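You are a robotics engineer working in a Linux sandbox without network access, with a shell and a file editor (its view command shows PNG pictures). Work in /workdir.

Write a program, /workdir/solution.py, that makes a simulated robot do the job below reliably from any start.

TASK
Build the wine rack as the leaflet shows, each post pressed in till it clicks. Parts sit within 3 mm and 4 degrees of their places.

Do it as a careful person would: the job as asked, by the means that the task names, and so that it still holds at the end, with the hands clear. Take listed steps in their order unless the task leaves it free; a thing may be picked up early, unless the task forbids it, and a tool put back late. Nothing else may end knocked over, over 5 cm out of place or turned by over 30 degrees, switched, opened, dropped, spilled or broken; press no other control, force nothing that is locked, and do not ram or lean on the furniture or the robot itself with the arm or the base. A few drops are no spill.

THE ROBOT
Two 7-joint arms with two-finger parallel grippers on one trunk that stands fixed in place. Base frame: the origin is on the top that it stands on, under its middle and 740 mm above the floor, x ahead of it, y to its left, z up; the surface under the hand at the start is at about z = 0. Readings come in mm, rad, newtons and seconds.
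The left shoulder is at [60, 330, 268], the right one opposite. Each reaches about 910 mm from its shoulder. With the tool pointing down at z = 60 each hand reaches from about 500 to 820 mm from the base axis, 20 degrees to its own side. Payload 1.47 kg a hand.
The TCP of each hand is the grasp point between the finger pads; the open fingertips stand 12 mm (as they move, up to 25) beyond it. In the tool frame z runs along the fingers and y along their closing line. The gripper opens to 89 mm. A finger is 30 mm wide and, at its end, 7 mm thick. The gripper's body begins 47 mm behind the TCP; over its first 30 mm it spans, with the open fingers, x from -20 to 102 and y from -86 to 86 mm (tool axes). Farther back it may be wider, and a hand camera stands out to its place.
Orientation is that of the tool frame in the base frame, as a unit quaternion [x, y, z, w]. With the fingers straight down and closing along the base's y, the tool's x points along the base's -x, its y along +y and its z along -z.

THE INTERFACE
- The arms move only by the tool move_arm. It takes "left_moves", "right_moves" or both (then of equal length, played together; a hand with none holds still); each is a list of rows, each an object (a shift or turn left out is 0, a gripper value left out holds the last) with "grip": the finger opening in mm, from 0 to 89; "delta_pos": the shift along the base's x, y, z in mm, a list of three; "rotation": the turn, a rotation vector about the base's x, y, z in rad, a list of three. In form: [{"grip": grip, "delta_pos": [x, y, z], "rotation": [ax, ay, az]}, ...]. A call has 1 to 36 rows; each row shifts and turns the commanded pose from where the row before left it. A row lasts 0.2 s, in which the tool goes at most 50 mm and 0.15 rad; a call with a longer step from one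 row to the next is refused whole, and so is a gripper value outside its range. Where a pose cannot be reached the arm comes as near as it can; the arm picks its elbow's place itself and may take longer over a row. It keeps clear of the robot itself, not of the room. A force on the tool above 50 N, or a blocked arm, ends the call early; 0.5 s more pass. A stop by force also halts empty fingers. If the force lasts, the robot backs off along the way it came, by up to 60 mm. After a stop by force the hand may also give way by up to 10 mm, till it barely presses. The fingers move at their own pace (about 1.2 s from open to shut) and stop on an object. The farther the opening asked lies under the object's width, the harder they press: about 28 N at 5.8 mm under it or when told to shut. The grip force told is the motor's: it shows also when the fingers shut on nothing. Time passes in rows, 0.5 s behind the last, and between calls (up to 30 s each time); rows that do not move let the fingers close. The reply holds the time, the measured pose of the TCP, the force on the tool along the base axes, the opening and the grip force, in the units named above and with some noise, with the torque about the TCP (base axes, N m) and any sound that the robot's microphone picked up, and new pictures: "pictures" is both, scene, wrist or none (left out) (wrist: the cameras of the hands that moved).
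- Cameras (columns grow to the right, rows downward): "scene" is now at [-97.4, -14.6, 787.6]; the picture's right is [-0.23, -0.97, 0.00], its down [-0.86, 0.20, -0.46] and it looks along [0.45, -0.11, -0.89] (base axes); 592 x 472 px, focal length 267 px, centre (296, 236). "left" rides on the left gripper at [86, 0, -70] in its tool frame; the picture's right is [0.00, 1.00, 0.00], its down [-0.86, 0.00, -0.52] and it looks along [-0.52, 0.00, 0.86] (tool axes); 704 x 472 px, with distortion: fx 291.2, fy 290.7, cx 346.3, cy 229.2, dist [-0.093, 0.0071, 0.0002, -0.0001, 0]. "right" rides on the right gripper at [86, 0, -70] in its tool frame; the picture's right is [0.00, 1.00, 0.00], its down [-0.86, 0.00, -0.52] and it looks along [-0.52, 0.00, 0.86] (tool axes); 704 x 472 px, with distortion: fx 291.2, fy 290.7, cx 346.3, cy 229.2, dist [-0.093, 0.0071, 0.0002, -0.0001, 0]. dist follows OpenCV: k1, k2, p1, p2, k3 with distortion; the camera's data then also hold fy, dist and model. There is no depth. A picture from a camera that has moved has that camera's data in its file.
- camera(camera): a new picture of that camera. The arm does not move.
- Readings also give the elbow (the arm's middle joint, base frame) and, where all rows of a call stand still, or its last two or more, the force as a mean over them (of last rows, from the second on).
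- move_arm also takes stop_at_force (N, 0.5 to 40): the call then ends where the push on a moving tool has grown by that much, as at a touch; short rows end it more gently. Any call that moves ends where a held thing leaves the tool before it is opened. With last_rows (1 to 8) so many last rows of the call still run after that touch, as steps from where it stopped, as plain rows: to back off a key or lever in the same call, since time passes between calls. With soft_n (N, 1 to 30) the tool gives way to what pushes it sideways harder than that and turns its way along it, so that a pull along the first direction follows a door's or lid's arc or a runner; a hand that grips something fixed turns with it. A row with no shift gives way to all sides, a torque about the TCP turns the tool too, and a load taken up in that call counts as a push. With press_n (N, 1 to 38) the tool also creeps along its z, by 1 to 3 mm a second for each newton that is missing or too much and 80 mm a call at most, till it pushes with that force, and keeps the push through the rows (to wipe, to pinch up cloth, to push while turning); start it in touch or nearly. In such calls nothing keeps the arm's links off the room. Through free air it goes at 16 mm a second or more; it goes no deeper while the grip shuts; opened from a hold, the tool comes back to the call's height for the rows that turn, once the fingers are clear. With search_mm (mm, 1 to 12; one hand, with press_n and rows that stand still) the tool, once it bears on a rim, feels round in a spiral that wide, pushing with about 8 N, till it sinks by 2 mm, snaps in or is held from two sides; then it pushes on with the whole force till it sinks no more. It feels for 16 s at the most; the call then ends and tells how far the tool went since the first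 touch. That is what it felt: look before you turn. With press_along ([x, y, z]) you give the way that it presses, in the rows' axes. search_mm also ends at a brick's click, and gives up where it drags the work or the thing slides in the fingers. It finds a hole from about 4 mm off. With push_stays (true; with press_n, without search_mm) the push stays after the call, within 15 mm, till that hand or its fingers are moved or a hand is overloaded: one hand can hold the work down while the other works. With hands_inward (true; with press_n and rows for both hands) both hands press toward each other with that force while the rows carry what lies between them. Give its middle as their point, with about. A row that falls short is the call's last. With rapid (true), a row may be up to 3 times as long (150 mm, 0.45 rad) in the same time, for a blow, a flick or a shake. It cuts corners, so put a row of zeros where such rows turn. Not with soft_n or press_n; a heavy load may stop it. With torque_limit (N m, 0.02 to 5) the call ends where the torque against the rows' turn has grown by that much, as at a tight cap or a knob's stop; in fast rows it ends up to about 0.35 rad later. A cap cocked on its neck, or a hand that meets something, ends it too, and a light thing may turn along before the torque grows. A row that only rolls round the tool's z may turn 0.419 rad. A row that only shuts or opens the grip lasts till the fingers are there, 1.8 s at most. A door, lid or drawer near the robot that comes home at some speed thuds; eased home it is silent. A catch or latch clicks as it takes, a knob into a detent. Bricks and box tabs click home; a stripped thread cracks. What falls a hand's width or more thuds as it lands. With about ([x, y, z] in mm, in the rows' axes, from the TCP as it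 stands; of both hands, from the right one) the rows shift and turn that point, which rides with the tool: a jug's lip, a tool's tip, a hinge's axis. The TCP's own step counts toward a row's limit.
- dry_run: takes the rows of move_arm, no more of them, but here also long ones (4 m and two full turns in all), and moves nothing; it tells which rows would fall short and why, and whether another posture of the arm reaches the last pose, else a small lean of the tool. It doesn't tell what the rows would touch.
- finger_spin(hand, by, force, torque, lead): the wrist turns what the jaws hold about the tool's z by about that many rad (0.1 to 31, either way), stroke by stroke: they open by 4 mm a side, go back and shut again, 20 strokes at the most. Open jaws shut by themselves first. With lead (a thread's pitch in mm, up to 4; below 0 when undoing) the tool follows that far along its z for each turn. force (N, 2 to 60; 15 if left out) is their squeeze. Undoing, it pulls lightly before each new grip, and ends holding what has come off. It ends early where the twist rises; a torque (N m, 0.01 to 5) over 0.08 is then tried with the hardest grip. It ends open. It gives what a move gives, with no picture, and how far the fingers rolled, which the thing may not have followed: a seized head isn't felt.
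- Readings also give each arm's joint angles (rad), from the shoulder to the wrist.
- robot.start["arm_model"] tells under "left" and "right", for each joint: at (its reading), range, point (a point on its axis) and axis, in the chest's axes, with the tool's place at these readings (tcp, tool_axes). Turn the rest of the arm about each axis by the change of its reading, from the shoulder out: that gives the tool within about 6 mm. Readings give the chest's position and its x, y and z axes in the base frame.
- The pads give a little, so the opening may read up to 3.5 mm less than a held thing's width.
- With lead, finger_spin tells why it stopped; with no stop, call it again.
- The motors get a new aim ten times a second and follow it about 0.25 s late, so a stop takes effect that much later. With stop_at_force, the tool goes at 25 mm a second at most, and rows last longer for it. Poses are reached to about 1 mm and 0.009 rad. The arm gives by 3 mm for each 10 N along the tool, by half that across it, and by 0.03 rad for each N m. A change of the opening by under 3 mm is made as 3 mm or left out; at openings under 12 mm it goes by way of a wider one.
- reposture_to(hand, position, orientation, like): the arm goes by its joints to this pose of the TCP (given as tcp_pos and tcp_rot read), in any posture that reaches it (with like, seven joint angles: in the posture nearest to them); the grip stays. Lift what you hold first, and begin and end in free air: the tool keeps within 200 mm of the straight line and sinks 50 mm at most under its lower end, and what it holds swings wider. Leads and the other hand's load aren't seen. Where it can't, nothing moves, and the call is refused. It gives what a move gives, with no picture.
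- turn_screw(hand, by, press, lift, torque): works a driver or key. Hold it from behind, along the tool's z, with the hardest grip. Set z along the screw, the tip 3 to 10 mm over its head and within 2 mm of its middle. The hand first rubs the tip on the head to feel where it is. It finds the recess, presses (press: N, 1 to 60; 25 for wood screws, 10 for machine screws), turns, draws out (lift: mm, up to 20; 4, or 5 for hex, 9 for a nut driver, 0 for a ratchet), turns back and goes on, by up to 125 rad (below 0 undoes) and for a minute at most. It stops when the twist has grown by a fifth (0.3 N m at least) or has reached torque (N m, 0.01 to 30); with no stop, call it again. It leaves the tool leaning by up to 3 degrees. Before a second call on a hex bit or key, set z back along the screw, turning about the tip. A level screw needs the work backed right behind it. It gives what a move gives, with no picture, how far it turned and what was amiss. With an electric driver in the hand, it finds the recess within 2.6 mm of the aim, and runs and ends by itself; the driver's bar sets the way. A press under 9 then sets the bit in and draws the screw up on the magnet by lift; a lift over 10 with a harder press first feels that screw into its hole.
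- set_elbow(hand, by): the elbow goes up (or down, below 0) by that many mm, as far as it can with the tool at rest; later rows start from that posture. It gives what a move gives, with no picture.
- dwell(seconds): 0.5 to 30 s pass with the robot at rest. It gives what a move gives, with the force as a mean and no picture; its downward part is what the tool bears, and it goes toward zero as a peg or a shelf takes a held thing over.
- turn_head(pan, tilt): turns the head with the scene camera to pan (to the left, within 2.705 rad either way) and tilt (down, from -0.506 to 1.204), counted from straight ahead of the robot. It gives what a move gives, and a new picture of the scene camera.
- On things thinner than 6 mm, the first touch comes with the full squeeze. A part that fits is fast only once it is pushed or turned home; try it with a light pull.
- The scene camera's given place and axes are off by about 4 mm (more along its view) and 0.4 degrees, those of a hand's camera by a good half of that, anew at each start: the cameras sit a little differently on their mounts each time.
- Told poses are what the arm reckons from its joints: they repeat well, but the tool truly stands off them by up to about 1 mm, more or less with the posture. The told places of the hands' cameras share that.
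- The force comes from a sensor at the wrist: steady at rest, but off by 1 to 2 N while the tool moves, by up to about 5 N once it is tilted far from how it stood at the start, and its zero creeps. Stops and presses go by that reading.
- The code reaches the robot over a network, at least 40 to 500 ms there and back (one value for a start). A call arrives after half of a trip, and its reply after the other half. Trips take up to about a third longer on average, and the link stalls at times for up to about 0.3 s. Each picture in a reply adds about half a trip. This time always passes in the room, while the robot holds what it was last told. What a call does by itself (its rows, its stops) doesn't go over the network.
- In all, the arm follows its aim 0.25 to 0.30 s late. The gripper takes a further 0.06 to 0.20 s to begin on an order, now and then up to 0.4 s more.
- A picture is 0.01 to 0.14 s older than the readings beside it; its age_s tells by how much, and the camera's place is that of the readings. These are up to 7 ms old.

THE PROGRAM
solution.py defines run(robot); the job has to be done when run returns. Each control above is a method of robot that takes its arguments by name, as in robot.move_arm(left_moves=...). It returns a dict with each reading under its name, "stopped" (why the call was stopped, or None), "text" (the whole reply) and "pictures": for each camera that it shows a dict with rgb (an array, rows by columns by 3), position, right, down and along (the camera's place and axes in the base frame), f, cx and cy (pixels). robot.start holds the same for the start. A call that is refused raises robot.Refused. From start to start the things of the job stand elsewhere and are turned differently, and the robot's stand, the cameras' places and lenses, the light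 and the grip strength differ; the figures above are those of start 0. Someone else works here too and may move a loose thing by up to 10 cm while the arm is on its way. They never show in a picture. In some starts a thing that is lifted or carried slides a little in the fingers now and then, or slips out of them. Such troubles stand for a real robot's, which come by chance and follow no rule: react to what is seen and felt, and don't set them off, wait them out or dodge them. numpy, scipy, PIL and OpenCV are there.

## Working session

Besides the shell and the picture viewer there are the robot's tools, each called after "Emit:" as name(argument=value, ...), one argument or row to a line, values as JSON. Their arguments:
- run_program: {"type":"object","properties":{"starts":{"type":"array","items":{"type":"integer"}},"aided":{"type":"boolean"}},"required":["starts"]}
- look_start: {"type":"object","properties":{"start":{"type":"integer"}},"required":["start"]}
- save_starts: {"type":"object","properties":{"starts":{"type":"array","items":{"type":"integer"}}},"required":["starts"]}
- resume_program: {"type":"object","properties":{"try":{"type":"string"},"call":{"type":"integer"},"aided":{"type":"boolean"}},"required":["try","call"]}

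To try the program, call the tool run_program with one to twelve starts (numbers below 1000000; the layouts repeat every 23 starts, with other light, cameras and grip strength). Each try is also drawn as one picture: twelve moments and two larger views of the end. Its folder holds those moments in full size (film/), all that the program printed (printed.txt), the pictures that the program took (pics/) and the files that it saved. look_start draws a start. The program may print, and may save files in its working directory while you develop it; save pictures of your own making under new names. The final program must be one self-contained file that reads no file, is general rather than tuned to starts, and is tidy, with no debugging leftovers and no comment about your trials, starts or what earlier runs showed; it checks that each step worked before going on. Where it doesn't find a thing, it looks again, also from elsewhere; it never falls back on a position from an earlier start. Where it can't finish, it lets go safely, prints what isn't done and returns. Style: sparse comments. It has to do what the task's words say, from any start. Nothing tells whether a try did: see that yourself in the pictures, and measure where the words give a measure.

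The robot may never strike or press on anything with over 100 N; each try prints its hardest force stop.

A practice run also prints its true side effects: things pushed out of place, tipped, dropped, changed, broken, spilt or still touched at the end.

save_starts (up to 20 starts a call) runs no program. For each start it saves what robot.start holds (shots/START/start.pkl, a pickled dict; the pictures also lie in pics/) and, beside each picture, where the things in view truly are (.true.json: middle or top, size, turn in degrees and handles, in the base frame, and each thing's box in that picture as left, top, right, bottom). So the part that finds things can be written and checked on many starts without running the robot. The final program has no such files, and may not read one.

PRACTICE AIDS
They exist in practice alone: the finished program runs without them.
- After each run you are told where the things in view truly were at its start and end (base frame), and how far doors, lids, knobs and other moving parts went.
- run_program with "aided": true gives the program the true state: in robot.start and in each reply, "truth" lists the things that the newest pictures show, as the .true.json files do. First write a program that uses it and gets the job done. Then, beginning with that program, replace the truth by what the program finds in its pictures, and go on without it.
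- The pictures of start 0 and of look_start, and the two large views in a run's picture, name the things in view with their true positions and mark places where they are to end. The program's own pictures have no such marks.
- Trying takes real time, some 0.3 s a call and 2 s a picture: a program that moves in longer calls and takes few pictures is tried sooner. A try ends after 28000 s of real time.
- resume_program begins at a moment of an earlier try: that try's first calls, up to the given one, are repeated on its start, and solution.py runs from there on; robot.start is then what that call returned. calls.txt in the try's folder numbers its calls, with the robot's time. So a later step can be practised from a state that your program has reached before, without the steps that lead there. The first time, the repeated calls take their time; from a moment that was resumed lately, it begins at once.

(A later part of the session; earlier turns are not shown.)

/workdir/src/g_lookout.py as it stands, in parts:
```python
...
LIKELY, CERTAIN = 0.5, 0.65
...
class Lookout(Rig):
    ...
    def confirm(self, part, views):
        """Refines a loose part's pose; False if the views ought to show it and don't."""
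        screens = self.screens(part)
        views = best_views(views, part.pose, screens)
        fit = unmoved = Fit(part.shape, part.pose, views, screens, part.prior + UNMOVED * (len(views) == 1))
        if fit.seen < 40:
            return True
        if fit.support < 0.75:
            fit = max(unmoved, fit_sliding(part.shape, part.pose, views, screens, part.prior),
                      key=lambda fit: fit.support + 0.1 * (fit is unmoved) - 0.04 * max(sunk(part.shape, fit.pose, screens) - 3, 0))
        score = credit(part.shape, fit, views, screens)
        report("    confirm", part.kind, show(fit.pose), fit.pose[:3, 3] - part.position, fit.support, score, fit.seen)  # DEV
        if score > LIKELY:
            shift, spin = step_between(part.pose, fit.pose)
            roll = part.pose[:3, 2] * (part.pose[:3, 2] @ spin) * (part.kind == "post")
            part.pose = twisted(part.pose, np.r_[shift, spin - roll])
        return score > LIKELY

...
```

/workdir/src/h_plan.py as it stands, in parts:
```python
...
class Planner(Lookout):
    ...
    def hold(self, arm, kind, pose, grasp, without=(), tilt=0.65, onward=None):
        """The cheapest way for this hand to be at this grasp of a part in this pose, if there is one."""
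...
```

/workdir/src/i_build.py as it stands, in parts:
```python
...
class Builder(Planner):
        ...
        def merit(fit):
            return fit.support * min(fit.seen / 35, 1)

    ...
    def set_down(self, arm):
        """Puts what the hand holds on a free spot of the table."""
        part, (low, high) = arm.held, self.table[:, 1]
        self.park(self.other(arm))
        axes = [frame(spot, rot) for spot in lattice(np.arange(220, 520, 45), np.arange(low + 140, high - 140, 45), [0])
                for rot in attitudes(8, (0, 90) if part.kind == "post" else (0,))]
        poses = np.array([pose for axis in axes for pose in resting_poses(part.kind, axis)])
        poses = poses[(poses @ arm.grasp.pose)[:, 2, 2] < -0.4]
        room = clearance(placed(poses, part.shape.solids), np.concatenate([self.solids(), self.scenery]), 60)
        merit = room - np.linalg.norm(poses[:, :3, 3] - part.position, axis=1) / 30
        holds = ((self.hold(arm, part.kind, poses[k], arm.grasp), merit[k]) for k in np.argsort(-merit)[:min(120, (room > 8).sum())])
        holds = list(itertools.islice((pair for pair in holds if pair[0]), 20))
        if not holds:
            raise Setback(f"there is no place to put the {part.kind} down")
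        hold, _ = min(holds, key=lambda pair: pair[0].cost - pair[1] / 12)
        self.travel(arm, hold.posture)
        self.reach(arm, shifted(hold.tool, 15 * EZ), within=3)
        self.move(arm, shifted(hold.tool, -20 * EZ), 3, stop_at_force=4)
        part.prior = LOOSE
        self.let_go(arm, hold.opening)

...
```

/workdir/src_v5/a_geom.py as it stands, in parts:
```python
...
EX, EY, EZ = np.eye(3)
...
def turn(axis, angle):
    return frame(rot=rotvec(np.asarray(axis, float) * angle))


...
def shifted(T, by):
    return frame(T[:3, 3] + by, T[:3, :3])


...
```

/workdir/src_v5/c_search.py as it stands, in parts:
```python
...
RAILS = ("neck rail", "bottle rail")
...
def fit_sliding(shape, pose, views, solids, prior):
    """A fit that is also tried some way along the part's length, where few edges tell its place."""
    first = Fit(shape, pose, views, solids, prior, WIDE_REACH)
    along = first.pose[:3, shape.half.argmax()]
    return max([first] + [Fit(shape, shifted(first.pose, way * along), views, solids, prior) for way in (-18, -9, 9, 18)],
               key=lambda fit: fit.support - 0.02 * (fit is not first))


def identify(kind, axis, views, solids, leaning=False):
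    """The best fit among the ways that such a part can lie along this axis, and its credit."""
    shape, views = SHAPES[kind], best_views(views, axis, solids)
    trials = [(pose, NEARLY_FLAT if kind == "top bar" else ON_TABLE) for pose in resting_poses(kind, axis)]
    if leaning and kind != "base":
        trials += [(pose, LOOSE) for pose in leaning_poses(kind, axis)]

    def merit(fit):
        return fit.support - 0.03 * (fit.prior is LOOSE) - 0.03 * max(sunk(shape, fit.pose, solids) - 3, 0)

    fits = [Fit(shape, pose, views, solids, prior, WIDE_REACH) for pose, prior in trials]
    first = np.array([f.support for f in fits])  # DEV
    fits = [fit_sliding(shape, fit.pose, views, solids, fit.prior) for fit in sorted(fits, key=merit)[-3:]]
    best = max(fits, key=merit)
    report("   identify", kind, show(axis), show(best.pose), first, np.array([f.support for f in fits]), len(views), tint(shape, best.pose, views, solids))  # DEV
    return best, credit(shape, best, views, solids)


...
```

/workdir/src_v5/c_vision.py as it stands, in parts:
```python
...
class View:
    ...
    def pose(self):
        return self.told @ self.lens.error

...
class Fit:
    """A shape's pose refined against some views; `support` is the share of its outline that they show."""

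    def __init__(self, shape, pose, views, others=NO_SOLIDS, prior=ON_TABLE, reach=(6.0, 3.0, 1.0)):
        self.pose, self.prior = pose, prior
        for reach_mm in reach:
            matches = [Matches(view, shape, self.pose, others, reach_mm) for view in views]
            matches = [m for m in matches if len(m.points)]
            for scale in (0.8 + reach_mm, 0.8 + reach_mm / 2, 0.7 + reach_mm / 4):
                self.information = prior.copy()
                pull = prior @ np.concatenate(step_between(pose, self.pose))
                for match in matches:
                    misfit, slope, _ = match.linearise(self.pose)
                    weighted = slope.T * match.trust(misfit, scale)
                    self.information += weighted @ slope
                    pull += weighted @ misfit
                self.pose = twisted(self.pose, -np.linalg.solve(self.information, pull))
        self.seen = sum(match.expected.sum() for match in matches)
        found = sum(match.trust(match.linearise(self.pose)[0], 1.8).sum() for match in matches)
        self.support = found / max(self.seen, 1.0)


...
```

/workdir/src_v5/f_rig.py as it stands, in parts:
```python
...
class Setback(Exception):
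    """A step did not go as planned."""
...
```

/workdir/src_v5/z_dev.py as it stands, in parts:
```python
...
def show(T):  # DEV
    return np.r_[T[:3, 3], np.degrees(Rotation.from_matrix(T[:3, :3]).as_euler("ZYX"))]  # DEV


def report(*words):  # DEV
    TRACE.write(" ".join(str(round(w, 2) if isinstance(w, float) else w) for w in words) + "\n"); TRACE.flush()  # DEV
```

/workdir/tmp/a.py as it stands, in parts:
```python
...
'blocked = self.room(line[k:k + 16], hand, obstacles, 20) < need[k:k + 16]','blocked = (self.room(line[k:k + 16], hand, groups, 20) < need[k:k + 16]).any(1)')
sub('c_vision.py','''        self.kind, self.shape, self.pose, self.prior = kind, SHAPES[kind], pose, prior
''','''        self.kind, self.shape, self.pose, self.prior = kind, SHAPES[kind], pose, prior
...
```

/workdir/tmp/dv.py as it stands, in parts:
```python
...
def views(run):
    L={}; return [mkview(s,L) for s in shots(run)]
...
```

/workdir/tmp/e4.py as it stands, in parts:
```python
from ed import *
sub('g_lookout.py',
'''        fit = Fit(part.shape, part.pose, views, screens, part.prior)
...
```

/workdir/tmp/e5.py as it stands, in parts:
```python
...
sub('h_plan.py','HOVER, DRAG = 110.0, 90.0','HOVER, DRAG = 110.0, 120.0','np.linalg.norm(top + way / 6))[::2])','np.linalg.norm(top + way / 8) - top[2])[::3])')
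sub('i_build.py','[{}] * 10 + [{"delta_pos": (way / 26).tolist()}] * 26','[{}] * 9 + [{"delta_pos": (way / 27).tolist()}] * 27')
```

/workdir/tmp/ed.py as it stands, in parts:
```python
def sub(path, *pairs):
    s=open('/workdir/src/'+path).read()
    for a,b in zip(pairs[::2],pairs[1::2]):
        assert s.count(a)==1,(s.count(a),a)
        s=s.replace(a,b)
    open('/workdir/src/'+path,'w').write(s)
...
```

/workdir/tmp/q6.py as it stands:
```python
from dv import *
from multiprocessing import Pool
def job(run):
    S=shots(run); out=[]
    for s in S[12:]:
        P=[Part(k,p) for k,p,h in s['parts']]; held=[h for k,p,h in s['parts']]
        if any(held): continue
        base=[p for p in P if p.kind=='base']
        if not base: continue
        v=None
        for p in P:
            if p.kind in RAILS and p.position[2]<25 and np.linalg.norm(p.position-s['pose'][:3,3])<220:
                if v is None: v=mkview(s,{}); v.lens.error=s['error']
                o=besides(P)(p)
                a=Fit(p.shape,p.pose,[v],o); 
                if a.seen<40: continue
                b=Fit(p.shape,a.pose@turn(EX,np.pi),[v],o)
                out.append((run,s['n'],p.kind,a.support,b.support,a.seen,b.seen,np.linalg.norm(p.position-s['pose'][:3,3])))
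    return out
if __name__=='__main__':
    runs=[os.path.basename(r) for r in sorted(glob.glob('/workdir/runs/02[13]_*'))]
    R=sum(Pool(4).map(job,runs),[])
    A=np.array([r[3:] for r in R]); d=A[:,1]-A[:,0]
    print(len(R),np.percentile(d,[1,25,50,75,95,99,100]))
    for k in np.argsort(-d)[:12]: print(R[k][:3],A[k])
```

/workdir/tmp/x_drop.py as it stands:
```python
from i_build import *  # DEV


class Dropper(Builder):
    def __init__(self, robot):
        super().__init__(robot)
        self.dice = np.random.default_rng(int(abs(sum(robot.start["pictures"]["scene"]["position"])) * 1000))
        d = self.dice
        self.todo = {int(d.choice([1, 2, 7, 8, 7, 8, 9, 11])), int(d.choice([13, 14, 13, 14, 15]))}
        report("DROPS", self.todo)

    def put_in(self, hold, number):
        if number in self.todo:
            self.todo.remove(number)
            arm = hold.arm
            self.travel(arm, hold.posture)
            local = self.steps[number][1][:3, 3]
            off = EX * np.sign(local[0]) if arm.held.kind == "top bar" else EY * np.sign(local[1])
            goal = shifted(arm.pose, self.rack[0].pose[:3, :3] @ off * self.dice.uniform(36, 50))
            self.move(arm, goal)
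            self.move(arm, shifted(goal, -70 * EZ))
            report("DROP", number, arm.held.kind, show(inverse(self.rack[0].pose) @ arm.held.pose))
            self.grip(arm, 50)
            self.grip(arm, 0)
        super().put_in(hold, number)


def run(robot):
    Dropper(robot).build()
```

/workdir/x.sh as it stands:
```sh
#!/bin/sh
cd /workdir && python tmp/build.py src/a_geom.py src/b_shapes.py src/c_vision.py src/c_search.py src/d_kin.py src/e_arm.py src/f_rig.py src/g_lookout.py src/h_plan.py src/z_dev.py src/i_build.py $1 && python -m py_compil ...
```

View /workdir/tmp/m.png

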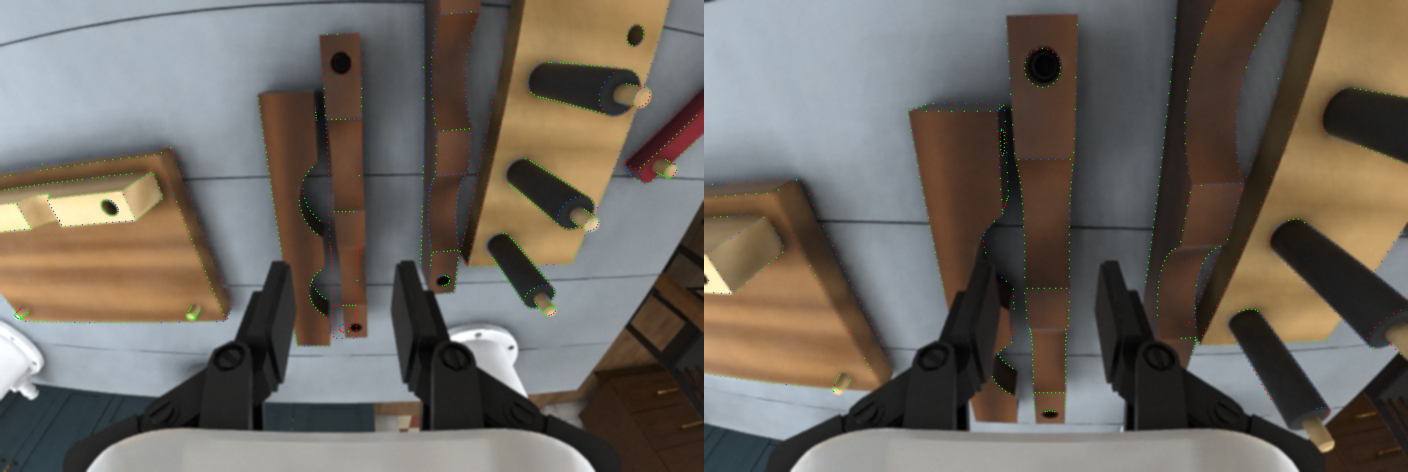

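```bash
cd /workdir/tmp && cat ed.py && cat > e1.py <<'E'
from ed import *
sub('c_vision.py','''        self.support = found / max(self.seen, 1.0)
''','''        self.support, self.evidence = found / max(self.seen, 1.0), found - self.seen / 2
''','''    """A shape's pose refined against some views; `support` is the share of its outline that they show."""''',
'''    """A shape's pose refined against some views.

    `support` is the share of its outline that they show; `evidence` also grows with the outline's length.
    """''')
sub('c_search.py','''    along = first.pose[:3, shape.half.argmax()]
    return max([first] + [Fit(shape, shifted(first.pose, way * along), views, solids, prior) for way in (-18, -9, 9, 18)],
               key=lambda fit: fit.support - 0.02 * (fit is not first))
''','''    steps = np.arange(1, 5 if shape.half.max() > 100 else 3)
    ways = np.outer(9 * np.r_[steps, -steps], first.pose[:3, shape.half.argmax()])
    return max([first] + [Fit(shape, shifted(first.pose, way), views, solids, prior) for way in ways],
               key=lambda fit: fit.support - 0.02 * (fit is not first))


def turned_over(shape, fit, views, solids):
    return Fit(shape, fit.pose @ turn(EX, np.pi), views, solids, fit.prior)
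''','''    best = max(fits, key=merit)
''','''    best = max(fits, key=merit)
    if kind in RAILS:
        best = max(best, turned_over(shape, best, views, solids), key=lambda fit: fit.evidence)
''')
sub('g_lookout.py','''        if score > LIKELY:
            shift, spin''','''        if part.kind in RAILS and turned_over(part.shape, fit, views, screens).evidence > max(1.2 * fit.evidence, 0) + 15:
            report("    TURNED OVER")  # DEV
            return False
        if score > LIKELY:
            shift, spin''')
sub('i_build.py','''        holds = ((self.hold(arm, part.kind, poses[k], arm.grasp), merit[k]) for k in np.argsort(-merit)[:min(120, (room > 8).sum())])
        holds = list(itertools.islice((pair for pair in holds if pair[0]), 20))
        if not holds:
            raise Setback(f"there is no place to put the {part.kind} down")
''','''        best = np.argsort(-merit)[:min(120, (room > 8).sum())]
        for height in (0, 15):  # the fingertips may stand out under the part
            holds = ((self.hold(arm, part.kind, shifted(poses[k], height * EZ), arm.grasp), merit[k]) for k in best)
            holds = list(itertools.islice((pair for pair in holds if pair[0]), 20))
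            if holds:
                break
        else:
            raise Setback(f"there is no place to put the {part.kind} down")
''','''shifted(hold.tool, -20 * EZ), 3, stop_at_force=4)
        part.prior''','''shifted(hold.tool, -(20 + height) * EZ), 3, stop_at_force=4)
        part.prior''')
E
python e1.py; sed -i 's/a=Fit(p.shape,p.pose,\[v\],o); /a=Fit(p.shape,Fit(p.shape,p.pose,[v],o).pose,[v],o)/; s/d=A\[:,1\]-A\[:,0\]/d=(A[:,1]-.5)*A[:,3]-np.maximum(1.2*(A[:,0]-.5)*A[:,2],0)/' q6.py; timeout 570 python q6.py
```

```text
def sub(path, *pairs):
    s=open('/workdir/src/'+path).read()
    for a,b in zip(pairs[::2],pairs[1::2]):
        assert s.count(a)==1,(s.count(a),a)
        s=s.replace(a,b)
    open('/workdir/src/'+path,'w').write(s)
def between(path,a,b,new):
    s=open('/workdir/src/'+path).read()
    assert s.count(a)==1,(s.count(a),a)
    i=s.index(a); j=s.index(b,i+1) if b else len(s)
    open('/workdir/src/'+path,'w').write(s[:i]+new+s[j:])
736 [-107.48  -59.91  -45.45  -29.36  -17.6    -8.35   -2.9 ]
('021_start72', 45, 'neck rail') [  0.71   0.8  147.   111.    58.55]
('023_start99', 257, 'neck rail') [  0.9    0.91  59.5   60.5  211.22]
('023_start95', 112, 'neck rail') [  0.95   0.96  76.5   76.5  180.69]
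('021_start88', 173, 'neck rail') [  0.87   0.88  80.    77.   193.81]
('021_start72', 184, 'neck rail') [  0.96   0.96  78.    79.   181.11]
('021_start77', 138, 'bottle rail') [  0.98   0.98  44.    39.   218.65]
('021_start72', 182, 'neck rail') [  0.91   0.9   69.    66.   215.69]
('021_start77', 140, 'bottle rail') [  0.96   0.96  48.    40.   186.78]
('021_start84', 46, 'neck rail') [  0.92   0.92  84.5   80.5  113.88]
('023_start110', 45, 'neck rail') [  0.67   0.69 183.   151.    57.45]
('021_start88', 284, 'bottle rail') [  0.87   0.85  75.5   68.5  205.58]
('023_start95', 110, 'neck rail') [  0.88   0.87  96.5   90.5  216.16]
```

```bash
cd /workdir/tmp && python - <<'E'
from ed import *
sub('g_lookout.py','.evidence > max(1.2 * fit.evidence, 0) + 15:','.evidence > fit.evidence + 15:')
E
cd /workdir && ./x.sh tmp/x_drop.py && echo built
```

```text
built
```

Emit:
run_program(
  starts=[136,139,140,141,142,143],
)

```text
start 136: the program ran to its end; ended at 898 s after 558 calls; force stops 0; side effects: none; picture: runs/029_start136/film.png
truly, at the start (base frame, mm): wine rack base middle [390.0, -133.0, 18.0], turned 66.0 degrees; neck rail middle [350.0, 55.0, 18.0], turned 0.0 degrees; bottle rail middle [515.0, -453.0, 18.0], turned 94.0 degrees; neck rail middle [126.0, 64.0, 18.0], turned 80.0 degrees; bottle rail middle [285.0, -415.0, 18.0], turned -15.0 degrees; neck rail middle [358.0, 171.0, 18.0], turned 1.0 degrees; bottle rail middle [327.0, -660.0, 18.0], turned 9.0 degrees; top bar middle [368.0, 110.0, 16.0], turned 77.0 degrees; top bar middle [343.0, -575.0, 20.0], turned -90.0 degrees; rack post middle [245.0, 235.0, 51.0], turned -90.0 degrees; rack post middle [310.0, 235.0, 51.0], turned -90.0 degrees;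 rack post middle [245.0, -515.0, 51.0], turned -90.0 degrees; rack post middle [375.0, 235.0, 51.0], turned -90.0 degrees; rack post middle [440.0, 235.0, 51.0], turned -90.0 degrees; rack post middle [440.0, -515.0, 51.0], turned -90.0 degrees
truly, at the end (base frame, mm): wine rack base middle [390.0, -133.0, 18.0], turned 66.0 degrees; neck rail middle [449.0, -159.0, 40.0], turned -114.0 degrees; bottle rail middle [331.0, -106.0, 40.0], turned -114.0 degrees; neck rail middle [450.0, -160.0, 142.0], turned 66.0 degrees; bottle rail middle [331.0, -106.0, 142.0], turned 66.0 degrees; neck rail middle [449.0, -160.0, 244.0], turned -114.0 degrees; bottle rail middle [330.0, -106.0, 244.0], turned -114.0 degrees; top bar middle [345.0, -233.0, 264.0], turned 66.0 degrees; top bar middle [434.0, -33.0, 264.0], turned 66.0 degrees; rack post middle [375.0, -6.0, 91.0], turned -109.0 degrees; rack post middle [375.0, -5.0, 193.0], turned -3.0 degrees; rack post middle [494.0, -59.0, 193.0], turned -19.0 degrees; rack post middle [286.0, -207.0, 91.0], turned -140.0 degrees; rack post middle [286.0, -207.0, 193.0], turned -26.0 degrees; leaflet middle [654.0, -440.0, 133.0], turned -90.0 degrees
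The wine rack is built.

start 139: the program ran to its end; ended at 1168 s after 575 calls; force stops 0; side effects: none; picture: runs/029_start139/film.png
truly, at the start (base frame, mm): wine rack base middle [234.0, 81.0, 18.0], turned 93.0 degrees; neck rail middle [414.0, 74.0, 18.0], turned -115.0 degrees; bottle rail middle [242.0, -114.0, 18.0], turned 179.0 degrees; neck rail middle [356.0, 272.0, 18.0], turned -8.0 degrees; bottle rail middle [273.0, -181.0, 18.0], turned -1.0 degrees; neck rail middle [302.0, 379.0, 18.0], turned 3.0 degrees; bottle rail middle [329.0, -254.0, 18.0], turned 5.0 degrees; top bar middle [261.0, 521.0, 19.0], turned -58.0 degrees; top bar middle [370.0, -478.0, 16.0], turned 52.0 degrees; rack post middle [245.0, 435.0, 51.0], turned -90.0 degrees; rack post middle [310.0, 435.0, 51.0], turned -90.0 degrees; rack post middle [245.0, -315.0, 51.0], turned -90.0 degrees; rack post middle [310.0, -315.0, 51.0], turned -90.0 degrees; rack post middle [375.0, 435.0, 51.0], turned -90.0 degrees; rack post middle [440.0, 435.0, 51.0], turned -90.0 degrees; rack post middle [375.0, -315.0, 51.0], turned -90.0 degrees
truly, at the end (base frame, mm): wine rack base middle [235.0, 83.0, 18.0], turned 94.0 degrees; neck rail middle [300.0, 87.0, 40.0], turned -86.0 degrees; bottle rail middle [170.0, 78.0, 40.0], turned -86.0 degrees; neck rail middle [300.0, 88.0, 142.0], turned -86.0 degrees; bottle rail middle [170.0, 79.0, 142.0], turned 94.0 degrees; neck rail middle [299.0, 88.0, 244.0], turned -86.0 degrees; bottle rail middle [170.0, 79.0, 244.0], turned 94.0 degrees; top bar middle [242.0, -26.0, 264.0], turned -86.0 degrees; top bar middle [227.0, 194.0, 264.0], turned -86.0 degrees; rack post middle [178.0, -31.0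, 193.0], turned -158.0 degrees; rack post middle [292.0, 197.0, 91.0], turned -134.0 degrees; rack post middle [163.0, 188.0, 91.0], turned -179.0 degrees; rack post middle [307.0, -22.0, 193.0], turned -95.0 degrees; rack post middle [307.0, -22.0, 91.0], turned 180.0 degrees; rack post middle [178.0, -31.0, 91.0], turned -133.0 degrees; rack post middle [292.0, 198.0, 193.0], turned -38.0 degrees
The wine rack is built.

start 140: the program ran to its end; ended at 1195 s after 753 calls; force stops 0; side effects: none; picture: runs/029_start140/film.png
truly, at the start (base frame, mm): wine rack base middle [238.0, -95.0, 18.0], turned -26.0 degrees; neck rail middle [595.0, -12.0, 18.0], turned 34.0 degrees; bottle rail middle [349.0, -280.0, 18.0], turned -8.0 degrees; neck rail middle [319.0, 180.0, 18.0], turned 155.0 degrees; bottle rail middle [349.0, -356.0, 18.0], turned -1.0 degrees; neck rail middle [365.0, 440.0, 18.0], turned 9.0 degrees; bottle rail middle [301.0, -409.0, 18.0], turned -2.0 degrees; top bar middle [546.0, 265.0, 16.0], turned 114.0 degrees; top bar middle [430.0, -624.0, 16.0], turned 115.0 degrees; rack post middle [245.0, 285.0, 51.0], turned -90.0 degrees; rack post middle [310.0, 285.0, 51.0], turned -90.0 degrees; rack post middle [245.0, -465.0, 51.0], turned -90.0 degrees; rack post middle [310.0, -465.0, 51.0], turned -90.0 degrees; rack post middle [375.0, 285.0, 51.0], turned -90.0 degrees; rack post middle [440.0, 285.0, 51.0], turned -90.0 degrees; rack post middle [375.0, -465.0, 51.0], turned -90.0 degrees
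truly, at the end (base frame, mm): wine rack base middle [237.0, -97.0, 18.0], turned -26.0 degrees; neck rail middle [265.0, -38.0, 142.0], turned -25.0 degrees; bottle rail middle [209.0, -156.0, 142.0], turned -26.0 degrees; neck rail middle [265.0, -38.0, 40.0], turned 154.0 degrees; bottle rail middle [209.0, -156.0, 40.0], turned -26.0 degrees; neck rail middle [265.0, -38.0, 244.0], turned -26.0 degrees; bottle rail middle [210.0, -156.0, 244.0], turned -26.0 degrees; top bar middle [336.0, -145.0, 264.0], turned -25.0 degrees; top bar middle [138.0, -49.0, 264.0], turned -25.0 degrees; rack post middle [166.0, 9.0, 193.0], turned -133.0 degrees; rack post middle [308.0, -204.0, 193.0], turned -157.0 degrees; rack post middle [110.0, -108.0, 193.0], turned -48.0 degrees; rack post middle [365.0, -85.0, 193.0], turned -38.0 degrees; rack post middle [365.0, -86.0, 91.0], turned -142.0 degrees; rack post middle [309.0, -204.0, 91.0], turned -110.0 degrees; rack post middle [110.0, -108.0, 91.0], turned 7.0 degrees
The wine rack is built.

start 141: the program ran to its end; ended at 1217 s after 604 calls; force stops 0; side effects: none; picture: runs/029_start141/film.png
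truly, at the start (base frame, mm): wine rack base middle [261.0, 117.0, 18.0], turned -10.0 degrees; neck rail middle [335.0, 274.0, 18.0], turned 0.0 degrees; bottle rail middle [373.0, -117.0, 18.0], turned -34.0 degrees; neck rail middle [384.0, 321.0, 18.0], turned -2.0 degrees; bottle rail middle [517.0, -203.0, 18.0], turned -92.0 degrees; neck rail middle [310.0, 378.0, 18.0], turned 2.0 degrees; bottle rail middle [291.0, -249.0, 18.0], turned 8.0 degrees; top bar middle [183.0, 528.0, 16.0], turned 110.0 degrees; top bar middle [429.0, -439.0, 11.0], turned 105.0 degrees; rack post middle [245.0, 435.0, 51.0], turned -90.0 degrees; rack post middle [310.0, 435.0, 51.0], turned -90.0 degrees; rack post middle [245.0, -315.0, 51.0], turned -90.0 degrees; rack post middle [310.0, -315.0, 51.0], turned -90.0 degrees; rack post middle [375.0, 435.0, 51.0], turned -90.0 degrees; rack post middle [440.0, 435.0, 51.0], turned -90.0 degrees; rack post middle [375.0, -315.0, 51.0], turned -90.0 degrees
truly, at the end (base frame, mm): wine rack base middle [260.0, 116.0, 18.0], turned -10.0 degrees; neck rail middle [272.0, 180.0, 40.0], turned -10.0 degrees; bottle rail middle [250.0, 52.0, 142.0], turned -10.0 degrees; neck rail middle [272.0, 180.0, 142.0], turned -10.0 degrees; bottle rail middle [249.0, 52.0, 40.0], turned -10.0 degrees; neck rail middle [272.0, 180.0, 244.0], turned -10.0 degrees; bottle rail middle [250.0, 52.0, 244.0], turned -10.0 degrees; top bar middle [369.0, 97.0, 264.0], turned -10.0 degrees; top bar middle [153.0, 135.0, 264.0], turned -10.0 degrees; rack post middle [358.0, 33.0, 193.0], turned -101.0 degrees; rack post middle [141.0, 71.0, 91.0], turned 177.0 degrees; rack post middle [163.0, 199.0, 91.0], turned -167.0 degrees; rack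 post middle [380.0, 160.0, 193.0], turned -51.0 degrees; rack post middle [380.0, 161.0, 91.0], turned -104.0 degrees; rack post middle [358.0, 33.0, 91.0], turned -98.0 degrees; rack post middle [163.0, 199.0, 193.0], turned 152.0 degrees
The wine rack is built.

start 142: the program ran to its end; ended at 1003 s after 539 calls; force stops 0; side effects: none; picture: runs/029_start142/film.png
truly, at the start (base frame, mm): wine rack base middle [338.0, 131.0, 18.0], turned -73.0 degrees; neck rail middle [290.0, 331.0, 18.0], turned 3.0 degrees; bottle rail middle [142.0, 119.0, 18.0], turned 76.0 degrees; neck rail middle [333.0, 382.0, 18.0], turned 3.0 degrees; bottle rail middle [359.0, -123.0, 18.0], turned 4.0 degrees; neck rail middle [208.0, 448.0, 18.0], turned 1.0 degrees; bottle rail middle [136.0, -151.0, 18.0], turned 95.0 degrees; top bar middle [410.0, 668.0, 16.0], turned 99.0 degrees; top bar middle [335.0, -373.0, 16.0], turned 99.0 degrees; rack post middle [245.0, 535.0, 51.0], turned -90.0 degrees; rack post middle [310.0, 535.0, 51.0], turned -90.0 degrees; rack post middle [245.0, -215.0, 51.0], turned -90.0 degrees; rack post middle [310.0, -215.0, 51.0], turned -90.0 degrees; rack post middle [375.0, 535.0, 51.0], turned -90.0 degrees; rack post middle [440.0, 535.0, 51.0], turned -90.0 degrees; rack post middle [375.0, -215.0, 51.0], turned -90.0 degrees
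truly, at the end (base frame, mm): wine rack base middle [330.0, 138.0, 18.0], turned -71.0 degrees; neck rail middle [391.0, 158.0, 142.0], turned -71.0 degrees; bottle rail middle [268.0, 117.0, 40.0], turned 109.0 degrees; neck rail middle [391.0, 159.0, 40.0], turned -71.0 degrees; bottle rail middle [268.0, 117.0, 142.0], turned 109.0 degrees; neck rail middle [391.0, 158.0, 244.0], turned -71.0 degrees; bottle rail middle [267.0, 117.0, 244.0], turned 109.0 degrees; top bar middle [365.0, 34.0, 264.0], turned -71.0 degrees; top bar middle [293.0, 242.0, 264.0], turned -72.0 degrees; rack post middle [426.0, 55.0, 91.0], turned 175.0 degrees; rack post middle [303.0, 13.0, 91.0], turned -170.0 degrees; rack post middle [232.0, 221.0, 193.0], turned -42.0 degrees; rack post middle [356.0, 263.0, 193.0], turned -72.0 degrees; rack post middle [355.0, 263.0, 91.0], turned -126.0 degrees; rack post middle [426.0, 54.0, 193.0], turned -79.0 degrees; rack post middle [303.0, 13.0, 193.0], turned -79.0 degrees
The wine rack is built.

start 143: the program ran to its end; ended at 1039 s after 702 calls; force stops 0; side effects: none; picture: runs/029_start143/film.png
truly, at the start (base frame, mm): wine rack base middle [280.0, 85.0, 18.0], turned -69.0 degrees; neck rail middle [528.0, 151.0, 18.0], turned -57.0 degrees; bottle rail middle [262.0, -107.0, 18.0], turned -1.0 degrees; neck rail middle [357.0, 580.0, 18.0], turned 158.0 degrees; bottle rail middle [237.0, -200.0, 18.0], turned -1.0 degrees; neck rail middle [601.0, 363.0, 18.0], turned 171.0 degrees; bottle rail middle [302.0, -265.0, 18.0], turned -5.0 degrees; top bar middle [343.0, 495.0, 20.0], turned -90.0 degrees; top bar middle [269.0, -436.0, 11.0], turned -60.0 degrees; rack post middle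 [245.0, 435.0, 51.0], turned -90.0 degrees; rack post middle [310.0, 435.0, 51.0], turned -90.0 degrees; rack post middle [245.0, -315.0, 51.0], turned -90.0 degrees; rack post middle [310.0, -315.0, 51.0], turned -90.0 degrees; rack post middle [375.0, 435.0, 51.0], turned -90.0 degrees; rack post middle [440.0, 435.0, 51.0], turned -90.0 degrees; rack post middle [375.0, -315.0, 51.0], turned -90.0 degrees
truly, at the end (base frame, mm): wine rack base middle [280.0, 85.0, 18.0], turned -69.0 degrees; neck rail middle [340.0, 109.0, 40.0], turned -68.0 degrees; bottle rail middle [219.0, 62.0, 142.0], turned -69.0 degrees; neck rail middle [340.0, 110.0, 142.0], turned 111.0 degrees; bottle rail middle [219.0, 62.0, 40.0], turned -69.0 degrees; neck rail middle [340.0, 110.0, 244.0], turned 111.0 degrees; bottle rail middle [218.0, 62.0, 244.0], turned 111.0 degrees; top bar middle [239.0, 189.0, 264.0], turned -69.0 degrees; top bar middle [319.0, -16.0, 264.0], turned -69.0 degrees; rack post middle [178.0, 164.0, 193.0], turned -156.0 degrees; rack post middle [380.0, 7.0, 193.0], turned -104.0 degrees; rack post middle [380.0, 7.0, 91.0], turned -74.0 degrees; rack post middle [300.0, 212.0, 91.0], turned -6.0 degrees; rack post middle [300.0, 212.0, 193.0], turned -130.0 degrees; rack post middle [259.0, -41.0, 91.0], turned 153.0 degrees; rack post middle [259.0, -40.0, 193.0], turned -89.0 degrees
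The wine rack is built.
```

```bash
cd /workdir && cp -r src src_v6 && sh tmp/tr.sh 029_start136 029_start139 029_start140 029_start141 029_start142 029_start143 | sed 's/SETBACK //g; s/ | [0-9]*: [lr]\( thumb thumb\)\? |/ |/g' | cut -c1-900; grep -c "TURNED OVER" runs/029*/trace.txt; ./b.sh -final; cat src/a_geom.py src/d_kin.py src/e_arm.py
```

```text
== 029_start136
 | 1: r rack(-1,3,-0.0°) | 3: r | 5: l | 7: l | 8: r <the bottle rail slipped out of the right hand> | 8: <the bottle rail lay too near the rack> | 9: r search | 10: r search | 11: r search | 13: r | 14: r <the bottle rail slipped out of the right hand> | 14: r <a bottle rail is not where it was> | 14: r <there is no room for the fingers at the bottle rail> | 14: r search | 16: r thumb thumb
== 029_start139
 | 2: r | 3: l search | 5: l | 7: l search | 8: l <the bottle rail slipped out of the left hand> | 8: <the bottle rail lay too near the rack> | 9: l | 11: r | 13: l <a neck rail is not where it was> | 14: l <the bottle rail slipped out of the left hand> | 14: l search | 15: l search thumb thumb | 16: r search thumb thumb
== 029_start140
 | 2: l <the bottle rail slipped out of the left hand> | 2: r <the bottle rail slipped out of the right hand> | 3: l | 4: l search | 6: r | 8: r <the bottle rail slipped out of the right hand> | 8: r <a bottle rail is not where it was> | 8: r search | 10: r thumb thumb <PLAIN bottle rail> | 8: l | 8: l <the bottle rail slipped out of the left hand> | 10: l | 13: l | 14: l <the bottle rail slipped out of the left hand> | 14: <the bottle rail lay too near the rack> | 15: l thumb thumb | 16: r <the top bar slipped out of the right hand> | 16: r thumb thumb
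== 029_start141
 | 2: r | 3: l search | 5: l search | 7: l <the neck rail slipped out of the left hand> | 7: <the neck rail lay too near the rack> | 7: <the neck rail lay too near the rack> | 8: l | 9: l search | 11: r | 13: l <the neck rail slipped out of the left hand> | 13: <the neck rail lay too near the rack> | 13: l <the fingers missed the neck rail> | 14: r | 16: r search thumb thumb
== 029_start142
 | 2: l search rack(-8,7,1.7°) | 3: l search | 5: l | 7: r | 9: l | 11: l <the post slipped out of the left hand> | 12: l search | 13: l <the neck rail slipped out of the left hand> | 13: <the neck rail lay too near the rack> | 14: r | 16: r thumb thumb
== 029_start143
 | 2: r <the bottle rail slipped out of the right hand> | 2: <the bottle rail lay too near the rack> | 3: l | 4: l search | 6: r search | 8: l | 9: r thumb thumb <PLAIN neck rail> | 7: l | 9: l | 12: l | 14: r | 15: l <the top bar slipped out of the left hand> | 15: l <the top bar slipped out of the left hand> | 15: l <the top bar slipped out of the left hand> | 16: r thumb thumb
runs/029_start136/trace.txt:0
runs/029_start139/trace.txt:0
runs/029_start140/trace.txt:0
runs/029_start141/trace.txt:0
runs/029_start142/trace.txt:0
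runs/029_start143/trace.txt:0
2170 solution.py
"""Builds the wine rack: base, then rails and posts tier by tier, then the two top bars."""
import collections
import functools
import itertools
import math

import cv2
import numpy as np
from numpy.linalg import inv as inverse
from scipy import ndimage
from scipy.spatial.transform import Rotation

HANDS = ("left", "right")
EX, EY, EZ = np.eye(3)


# ---------------------------------------------------------------- rigid frames

def unit(v):
    v = np.asarray(v, float)
    return v / np.maximum(np.linalg.norm(v, axis=-1, keepdims=True), 1e-12)


def frame(pos=(0, 0, 0), rot=None):
    T = np.eye(4)
    T[:3, 3] = pos
    if rot is not None:
        T[:3, :3] = rot
    return T


def rotvec(v):
    return Rotation.from_rotvec(v).as_matrix()


def turn(axis, angle):
    return frame(rot=rotvec(np.asarray(axis, float) * angle))


def times(R, v):
    return np.einsum("...ij,...j->...i", R, v)


def apply(T, points):
    return np.asarray(points, float) @ T[:3, :3].T + T[:3, 3]


def shifted(T, by):
    return frame(T[:3, 3] + by, T[:3, :3])


def step_between(A, B):
    """Shift and rotation vector (base axes) that lead from A to B."""
    return B[:3, 3] - A[:3, 3], Rotation.from_matrix(B[:3, :3] @ A[:3, :3].T).as_rotvec()


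def gap_between(A, B):
    shift, spin = step_between(A, B)
    return np.linalg.norm(shift), np.linalg.norm(spin)


def blend(A, B, t):
    shift, spin = step_between(A, B)
    return frame(A[:3, 3] + t * shift, rotvec(t * spin) @ A[:3, :3])


def tool_down(pos, yaw, lean=0.0):
    """Fingers down, the camera looking toward `yaw`; `lean` tips the view down."""
    return frame(pos, rotvec(EZ * yaw) @ rotvec(EY * lean) @ np.diag([-1.0, 1.0, -1.0]))


def heading(T):
    return math.atan2(T[1, 0], T[0, 0])
from a_geom import *  # DEV


# ---------------------------------------------------------------- arm kinematics

def dot(a, b):
    return (a * b).sum(-1)


def spin_matrices(axis, angle):
    K = np.cross(axis[..., None, :], -np.eye(3))
    s, c = np.sin(angle)[..., None, None], np.cos(angle)[..., None, None]
    return np.eye(3) + s * K + (1 - c) * (K @ K)


def angle_about(axis, a, b):
    return np.arctan2(dot(axis, np.cross(a, b)), dot(a, b) - dot(axis, a) * dot(axis, b))


def angles_for_dot(axis, a, b, value):
    """Both angles by which `a` turns about `axis` to have that dot product with `b`."""
    along = dot(axis, a) * dot(axis, b)
    cos, sin = dot(a, b) - along, dot(np.cross(axis, a), b)
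    ratio = (value - along) / np.maximum(np.hypot(cos, sin), 1e-9)
    spread = np.arccos(np.where(np.abs(ratio) <= 1, ratio, np.nan))
    return np.arctan2(sin, cos) + np.stack([spread, -spread])


class Kinematics:
    """One arm, restated with all joints at zero. Joints 1-3 meet, and so do 5 and 6."""

    def __init__(self, model, chest):
        self.points = apply(chest, model["point"])
        self.axes = unit(np.array(model["axis"]) @ chest[:3, :3].T)
        self.tool = chest @ frame(model["tcp"], Rotation.from_matrix(np.array(model["tool_axes"]).T).as_matrix())
        self.low, self.high = np.array(model["range"]).T
        links = self.links(-np.array(model["at"]))
        self.points = np.array([apply(links[i], self.points[i]) for i in range(7)])
        self.axes = np.array([links[i, :3, :3] @ self.axes[i] for i in range(7)])
        self.tool = links[6] @ self.tool
        self.shoulder = self.points[1]

    def links(self, q):
        joint = np.zeros(np.shape(q) + (4, 4))
        joint[..., :3, :3] = spin_matrices(self.axes, np.asarray(q))
        joint[..., :3, 3] = self.points - times(joint[..., :3, :3], self.points)
        joint[..., 3, 3] = 1
        for i in range(1, 7):
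            joint[..., i, :, :] = joint[..., i - 1, :, :] @ joint[..., i, :, :]
        return joint

    def forward(self, q):
        return self.links(q)[..., 6, :, :] @ self.tool

    def jacobian(self, q):
        links = self.links(q)
        pose = links[..., 6, :, :] @ self.tool
        axes = times(links[..., :3, :3], self.axes)
        points = times(links[..., :3, :3], self.points) + links[..., :3, 3]
        linear = np.cross(axes, pose[..., None, :3, 3] - points) / 300
        return pose, np.swapaxes(np.concatenate([linear, axes], -1), -1, -2)

    def slack(self, q):
        return np.minimum(q - self.low, self.high - q).min(-1)

    def postures(self, T, count=72):
        """The postures that reach T, sampled along the last joint."""
        a, p, S = self.axes, self.points, self.shoulder
        q7 = np.linspace(self.low[6], self.high[6], count)
        G = T @ inverse(self.tool)
        undo = spin_matrices(a[6], -q7)
        R6 = G[:3, :3] @ undo
        reach = apply(G, times(undo, p[4] - p[6]) + p[6]) - S
        upper, fore = S - p[3], p[4] - p[3]
        q4 = angles_for_dot(a[3], fore, upper, (dot(fore, fore) + dot(upper, upper) - dot(reach, reach)) / 2)
        R4 = spin_matrices(a[3], q4)
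        bent, line = unit(times(R4, fore) - upper), unit(reach)
        normal = unit(np.cross(bent, line))
        onto = spin_matrices(normal, angle_about(normal, bent, line))
        swivel = angles_for_dot(line, times(onto @ R4, a[4]), times(R6, a[5]), dot(a[4], a[5]))
        R3 = spin_matrices(line, swivel) @ onto
        aim = times(R3, a[2])
        q2 = angles_for_dot(a[1], a[2], a[0], dot(aim, a[0]))
        R2 = spin_matrices(a[1], q2)
        q1 = angle_about(a[0], times(R2, a[2]), aim)
        rest = np.swapaxes(spin_matrices(a[0], q1) @ R2, -1, -2) @ R3
        q3 = angle_about(a[2], a[1], times(rest, a[1]))
        rest = np.swapaxes(R3 @ R4, -1, -2) @ R6
        q5 = angle_about(a[4], a[5], times(rest, a[5]))
        q6 = -angle_about(a[5], a[4], times(np.swapaxes(rest, -1, -2), a[4]))
        q = np.stack(np.broadcast_arrays(q1, q2, q3, q4, q5, q6, q7), -1).reshape(-1, 7)
        q = q[np.isfinite(q).all(1)]
        q = self.low + (q - self.low) % (2 * np.pi)
        return q[self.slack(q) >= 0]

    def follow(self, q, poses):
        """The postures that least joint motion passes through along these poses; NaN once it falls short."""
        q, path = np.array(q, float), []
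        for T in poses:
            for last in (False, False, False, True):
                pose, J = self.jacobian(q)
                spin = 0.5 * np.cross(np.swapaxes(pose[..., :3, :3], -1, -2), T[:3, :3].T).sum(-2)
                error = np.concatenate([(T[:3, 3] - pose[..., :3, 3]) / 300, spin], -1)
                if last:
                    break
                Jt = np.swapaxes(J, -1, -2)
                q = q + (Jt @ np.linalg.solve(J @ Jt + 1e-3 * np.eye(6), error[..., None]))[..., 0]
            path.append(np.where(np.abs(error).max(-1, keepdims=True) < 0.004, q, np.nan))
        return np.stack(path, -2)
from c_search import *  # DEV
from d_kin import *  # DEV


# ---------------------------------------------------------------- one arm

ALONG_Y = rotvec(EX * np.pi / 2)
POLE = np.array([box([0, 0, 45], [52, 52, 47], round_=True), span((-45, 58), (-28, 28), (0, 175)),
                 span((-35, 35), (-28, 28), (0, 700)), span((-150, 35), (-70, 70), (690, 860))])
LIMBS = [(0, span((-50, 50), (-55, 65), (-112, 0))), (0, box([0, 38, 0], [52, 52, 90], ALONG_Y, True)),
         (1, span((-50, 50), (-46, 128), (0, 160))), (1, box([0, 0, 195], [46, 46, 55], round_=True)),
         (2, span((-42, 55), (-55, 70), (215, 315))), (2, box([52, -12, 293], [50, 50, 92], ALONG_Y, True)),
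         (3, span((-68, 30), (-104, 52), (285, 410))), (3, box([-25, 0, 455], [46, 46, 60], round_=True)),
         (4, span((-65, 12), (-88, 52), (510, 680))), (5, span((-142, 15), (-55, 55), (590, 680)))]
JOINT_SWEEP = np.array([600, 650, 450, 550, 280, 300, 120])
REST_TURNS = np.linspace(0.5, 1.7, 4)


def lineage(node):
    return [node[0]] + (lineage(node[1]) if node[1] else [])


class Arm:
    """An arm's state, its solids and its ways through free air."""

    def __init__(self, name, start):
        self.name, self.side = name, 1 if name == "left" else -1
        chest = frame(start["chest position"], np.array(start["chest axes"]).T)
        self.kin = Kinematics(start["arm_model"][name], chest)
        at_shoulder = frame(self.kin.shoulder)
        mirrored = at_shoulder @ np.diag([1, -self.side, 1, 1])  # the limbs are given for the right arm
        self.limbs = [(joint, placed(mirrored, solid[None])) for joint, solid in LIMBS]
        self.column = placed(at_shoulder, np.array([box([0, 0, -190], [65, 65, 80], round_=True),
                                                    span((-110, 0), (-30, 30), (-270, -200))]))
        self.sweep = placed(at_shoulder, box([0, 0, 55], [145, 145, 110], round_=True)[None])
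        self.lens = Lens()
        self.held, self.grasp, self.in_hand = None, None, np.eye(4)
        self.read(start)
        self.aim, self.landings = self.pose, 1
        self.shunned, self.rest_turn = np.zeros((0, 7)), REST_TURNS[0]

    def read(self, reply):
        self.pose = frame(reply[self.name + "_tcp_pos"], Rotation.from_quat(reply[self.name + "_tcp_rot"]).as_matrix())
        self.q = np.array(reply[self.name + "_joint angles"], float)
        self.force = np.array(reply[self.name + "_force"], float)
        self.opening = max(float(reply[self.name + "_gripper_width"]), 0.0)
        if self.held:
            self.held.pose = self.pose @ self.in_hand

    def take(self, part, grasp, in_hand=None):
        self.held, self.grasp, self.in_hand = part, grasp, inverse(grasp.pose) if in_hand is None else in_hand
        part.pose = self.pose @ self.in_hand

    def landed(self, goal):
        """Keeps track of the commanded pose, round which the tool lands with a little scatter."""
        shift, spin = gap_between(self.pose, goal)
        self.landings = self.landings + 1 if shift < 2 and spin < 0.02 else 1
        self.aim = twisted(goal, np.concatenate(step_between(goal, self.pose)) / min(self.landings, 6))

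    def give(self, force):
        """The twist by which the arm yields to a force on the tool."""
        J = self.kin.jacobian(self.q)[1]
        return 0.115 * J @ J[:3].T @ force / np.repeat([1, 300], 3) + np.r_[0.26 * force, 0, 0, 0]

    def shun(self, posture):
        self.shunned = np.vstack([self.shunned, posture])

    def rest(self):
        """Elbow upright, hand out to the side, and the shoulder's hub turned away from the work."""
        return np.array([self.rest_turn, -0.12, -0.8 - self.rest_turn, 1.7, 0, 1.6, self.q[6].clip(-2.5, 2.5)])

    def is_parked(self):
        return gap_between(self.pose, self.kin.forward(self.rest()))[0] < 30 and abs(self.q[0] - self.rest_turn) < 0.3

    def hub_room(self, turns, obstacles):
        """The gap round the hub, which stands out from the shoulder, at these angles of the first joint."""
        return clearance(placed(self.kin.links(np.outer(turns, np.eye(7)[0]))[:, 0], self.limbs[1][1]), obstacles, 20)

    def free_turns(self, obstacles):
        """The range of the first joint that the hub can sweep from its rest."""
        turns = np.linspace(self.kin.low[0], self.kin.high[0], 50)
        blocked = turns[self.hub_room(turns, obstacles) < 6]
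        return (blocked[blocked < self.rest_turn].max(initial=-np.inf), blocked[blocked > self.rest_turn].min(initial=np.inf))

    def hand(self, opening=None):
        """The gripper's solids in the tool frame, with those of what it holds first."""
        load = placed(self.in_hand, self.held.shape.solids) if self.held else NO_SOLIDS
        return np.concatenate([load, gripper_solids(self.opening if opening is None else opening)])

    def solids_at(self, postures, hand):
        links = self.kin.links(postures)
        limbs = np.concatenate([placed(links[:, joint], solid) for joint, solid in self.limbs], 1)
        return limbs, placed(links[:, 6] @ self.kin.tool, hand)

    def solids(self, posture=None, hand=None):
        limbs, hand = self.solids_at((self.q if posture is None else posture)[None], self.hand() if hand is None else hand)
        return np.concatenate([self.column, limbs[0], hand[0]])

    def own_room(self, limbs, hand, cap=30.0):
        far = np.concatenate([limbs[:, 8:], hand], 1)
        return np.min([clearance(far, self.column, cap + 9) - 9, clearance(far, limbs[:, :4], cap + 9) - 9,
                       clearance(hand[:, :-1], limbs[:, 4:9], cap) + 10], 0)

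    def room(self, postures, hand, groups, cap=30.0):
        """Each posture's gaps to each group of obstacles and to the arm itself."""
        limbs, hand = self.solids_at(postures, hand)
        movers = np.concatenate([limbs[:, 1:], hand], 1)
        return np.stack([clearance(movers, group, cap) for group in groups] + [self.own_room(limbs, hand, cap)], 1)

    def berth(self, parked=False):
        """The space round this arm that the other one has to keep out of."""
        solids = self.solids(self.rest(), NO_SOLIDS) if parked else self.solids()
        return np.concatenate([grown(solids[:2], 10), grown(solids[2:10], 27), grown(solids[10:], 8)])

    def awkwardness(self, postures):
        """Low for postures with the elbow up, the wrist unfolded and every joint far from its ends."""
        elbow = self.kin.links(postures)[..., 3, :, :] @ np.append(self.kin.points[3], 1)
        return (6 * np.maximum(0.45 - self.kin.slack(postures), 0) + np.maximum(500 - elbow[..., 2], 0) / 150
                + 4 * np.maximum(0.35 - postures[..., 5], 0) + 4 * np.maximum(0.75 - postures[..., 3], 0)
                + 0.25 * np.abs(postures[..., [2, 4]]).sum(-1))

    def stance(self, poses, hand, obstacles, near=None):
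        """The best posture at the first pose from which the arm can follow the others, and its cost."""
        postures, (low, high) = self.kin.postures(poses[-1]), self.free_turns(obstacles)
        postures = postures[(self.kin.slack(postures) > 0.12) & (low < postures[:, 0]) & (postures[:, 0] < high)]
        if not len(postures):
            return None, np.inf
        travel = np.abs(postures - (self.q if near is None else near))
        cost = self.awkwardness(postures) + 0.25 * travel.max(1) + 0.05 * travel.sum(1)
        order = np.argsort(cost)
        for batch in (order[:12], order[12:200:4]):
            if not len(batch):
                break
            paths = self.kin.follow(postures[batch], poses[::-1])
            good = (self.kin.slack(np.nan_to_num(paths, nan=9.0)) > 0.12).all(1)
            paths, batch = paths[good], batch[good]
            if not len(batch):
                continue
            ends = paths[:, [0, -1]].reshape(-1, 7)
            limbs, at_hand = self.solids_at(ends, hand)
            room = np.minimum(clearance(limbs[:, 1:], obstacles, 40), self.own_room(limbs, at_hand, 40)).reshape(-1, 2).min(1)
            agility = np.linalg.svd(self.kin.jacobian(paths)[1], compute_uv=False).min((1, 2))
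            total = (cost[batch] + self.awkwardness(paths[:, -1]) - self.awkwardness(paths[:, 0]) / 2
                     + 30 * np.maximum(0.18 - agility, 0)
                     + np.where(room > 6, (40 - room) / 20, np.inf)
                     + 3 * (np.abs(paths[:, -1, None] - self.shunned).max(-1) < 0.4).sum(1))
            if np.isfinite(total.min()):
                return paths[total.argmin(), -1], total.min()
        return None, np.inf

    def route(self, goal, groups, random, direct=True):
        """Postures joined by straight lines in joint space that lead to the goal through free air."""
        hand, ends = self.hand(), np.array([self.q, goal])
        tight = np.minimum(self.room(ends, hand, groups) - 3, 18)

        def advance(a, b):
            """How far the line from a toward b is free."""
            line = np.linspace(a, b, 2 + int(np.abs(b - a) @ JOINT_SWEEP / 25))
            away = np.abs(line[:, None] - ends) @ JOINT_SWEEP
            need = np.minimum((tight + 0.03 * np.maximum(away[..., None] - 60, 0)).min(1), 18)
            for k in range(1, len(line), 16):
                blocked = (self.room(line[k:k + 16], hand, groups, 20) < need[k:k + 16]).any(1)
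                if blocked.any():
                    return line[max(k + blocked.argmax() - 2, 0)]
            return b

        def grow(tree, toward):
            parent = min(tree, key=lambda node: np.abs(node[0] - toward) @ JOINT_SWEEP)
            reached = advance(parent[0], toward)
            if reached is toward or np.abs(reached - parent[0]) @ JOINT_SWEEP > 70:
                tree.append((reached, parent))
                return reached
            return None

        if direct and advance(self.q, goal) is goal:
            return [goal]
        trees = [[(end, None)] for end in ends]
        for attempt, via in enumerate(self.detours(ends, random, direct)):
            reached = grow(trees[attempt % 2], via) if np.isfinite(via).all() else None
            if reached is not None and grow(trees[1 - attempt % 2], reached) is reached:
                path = lineage(trees[0][-1])[::-1] + lineage(trees[1][-1])[1:]
                way, at = [], 0
                while at < len(path) - 1:
                    at = next(k for k in range(len(path) - 1, at, -1) if k == at + 1
                              or (at or k < len(path) - 1) and advance(path[at], path[k]) is path[k])
                    way.append(path[at])
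                return way
        return None

    def detours(self, ends, random, plain):
        """Postures to try on the way, for each end in turn: first straight above it, then ever wilder ones."""
        poses = self.kin.forward(ends)
        ceiling = max(poses[:, 2, 3].max() + 60, 450)
        for lift in (80, 160, 260) if plain else ():
            for end, pose in zip(ends, poses):
                heights = np.linspace(0, min(lift, ceiling - pose[2, 3]), 8)
                via = self.kin.follow(end, [shifted(pose, height * EZ) for height in heights])[-1]
                yield via.clip(self.kin.low + 0.08, self.kin.high - 0.08)
        for attempt in range(900):
            via = np.average(ends, 0, random.random(2) + 1e-6) + (0.08 + attempt / 600) * random.normal(size=7)
            via = via.clip(self.kin.low + 0.15, self.kin.high - 0.15)
            if self.kin.forward(via)[2, 3] < ceiling + attempt / 5:
                yield via

    def stride(self, goal):
        """The farthest posture toward the goal that the robot will go to along the straight joint line."""
        for share in (1, 0.5, 0.33, 0.2, 0.1):
            line = np.linspace(self.q, self.q + share * (goal - self.q), 13)
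            points = self.kin.forward(line)[:, :3, 3]
            off = np.linalg.norm(points - np.linspace(points[0], points[-1], 13), axis=1).max()
            if off < 130 and points[:, 2].min() > points[[0, -1], 2].min() - 30 and np.abs(line[-1] - self.q).max() < 2.6:
                break
        return line[-1]
```

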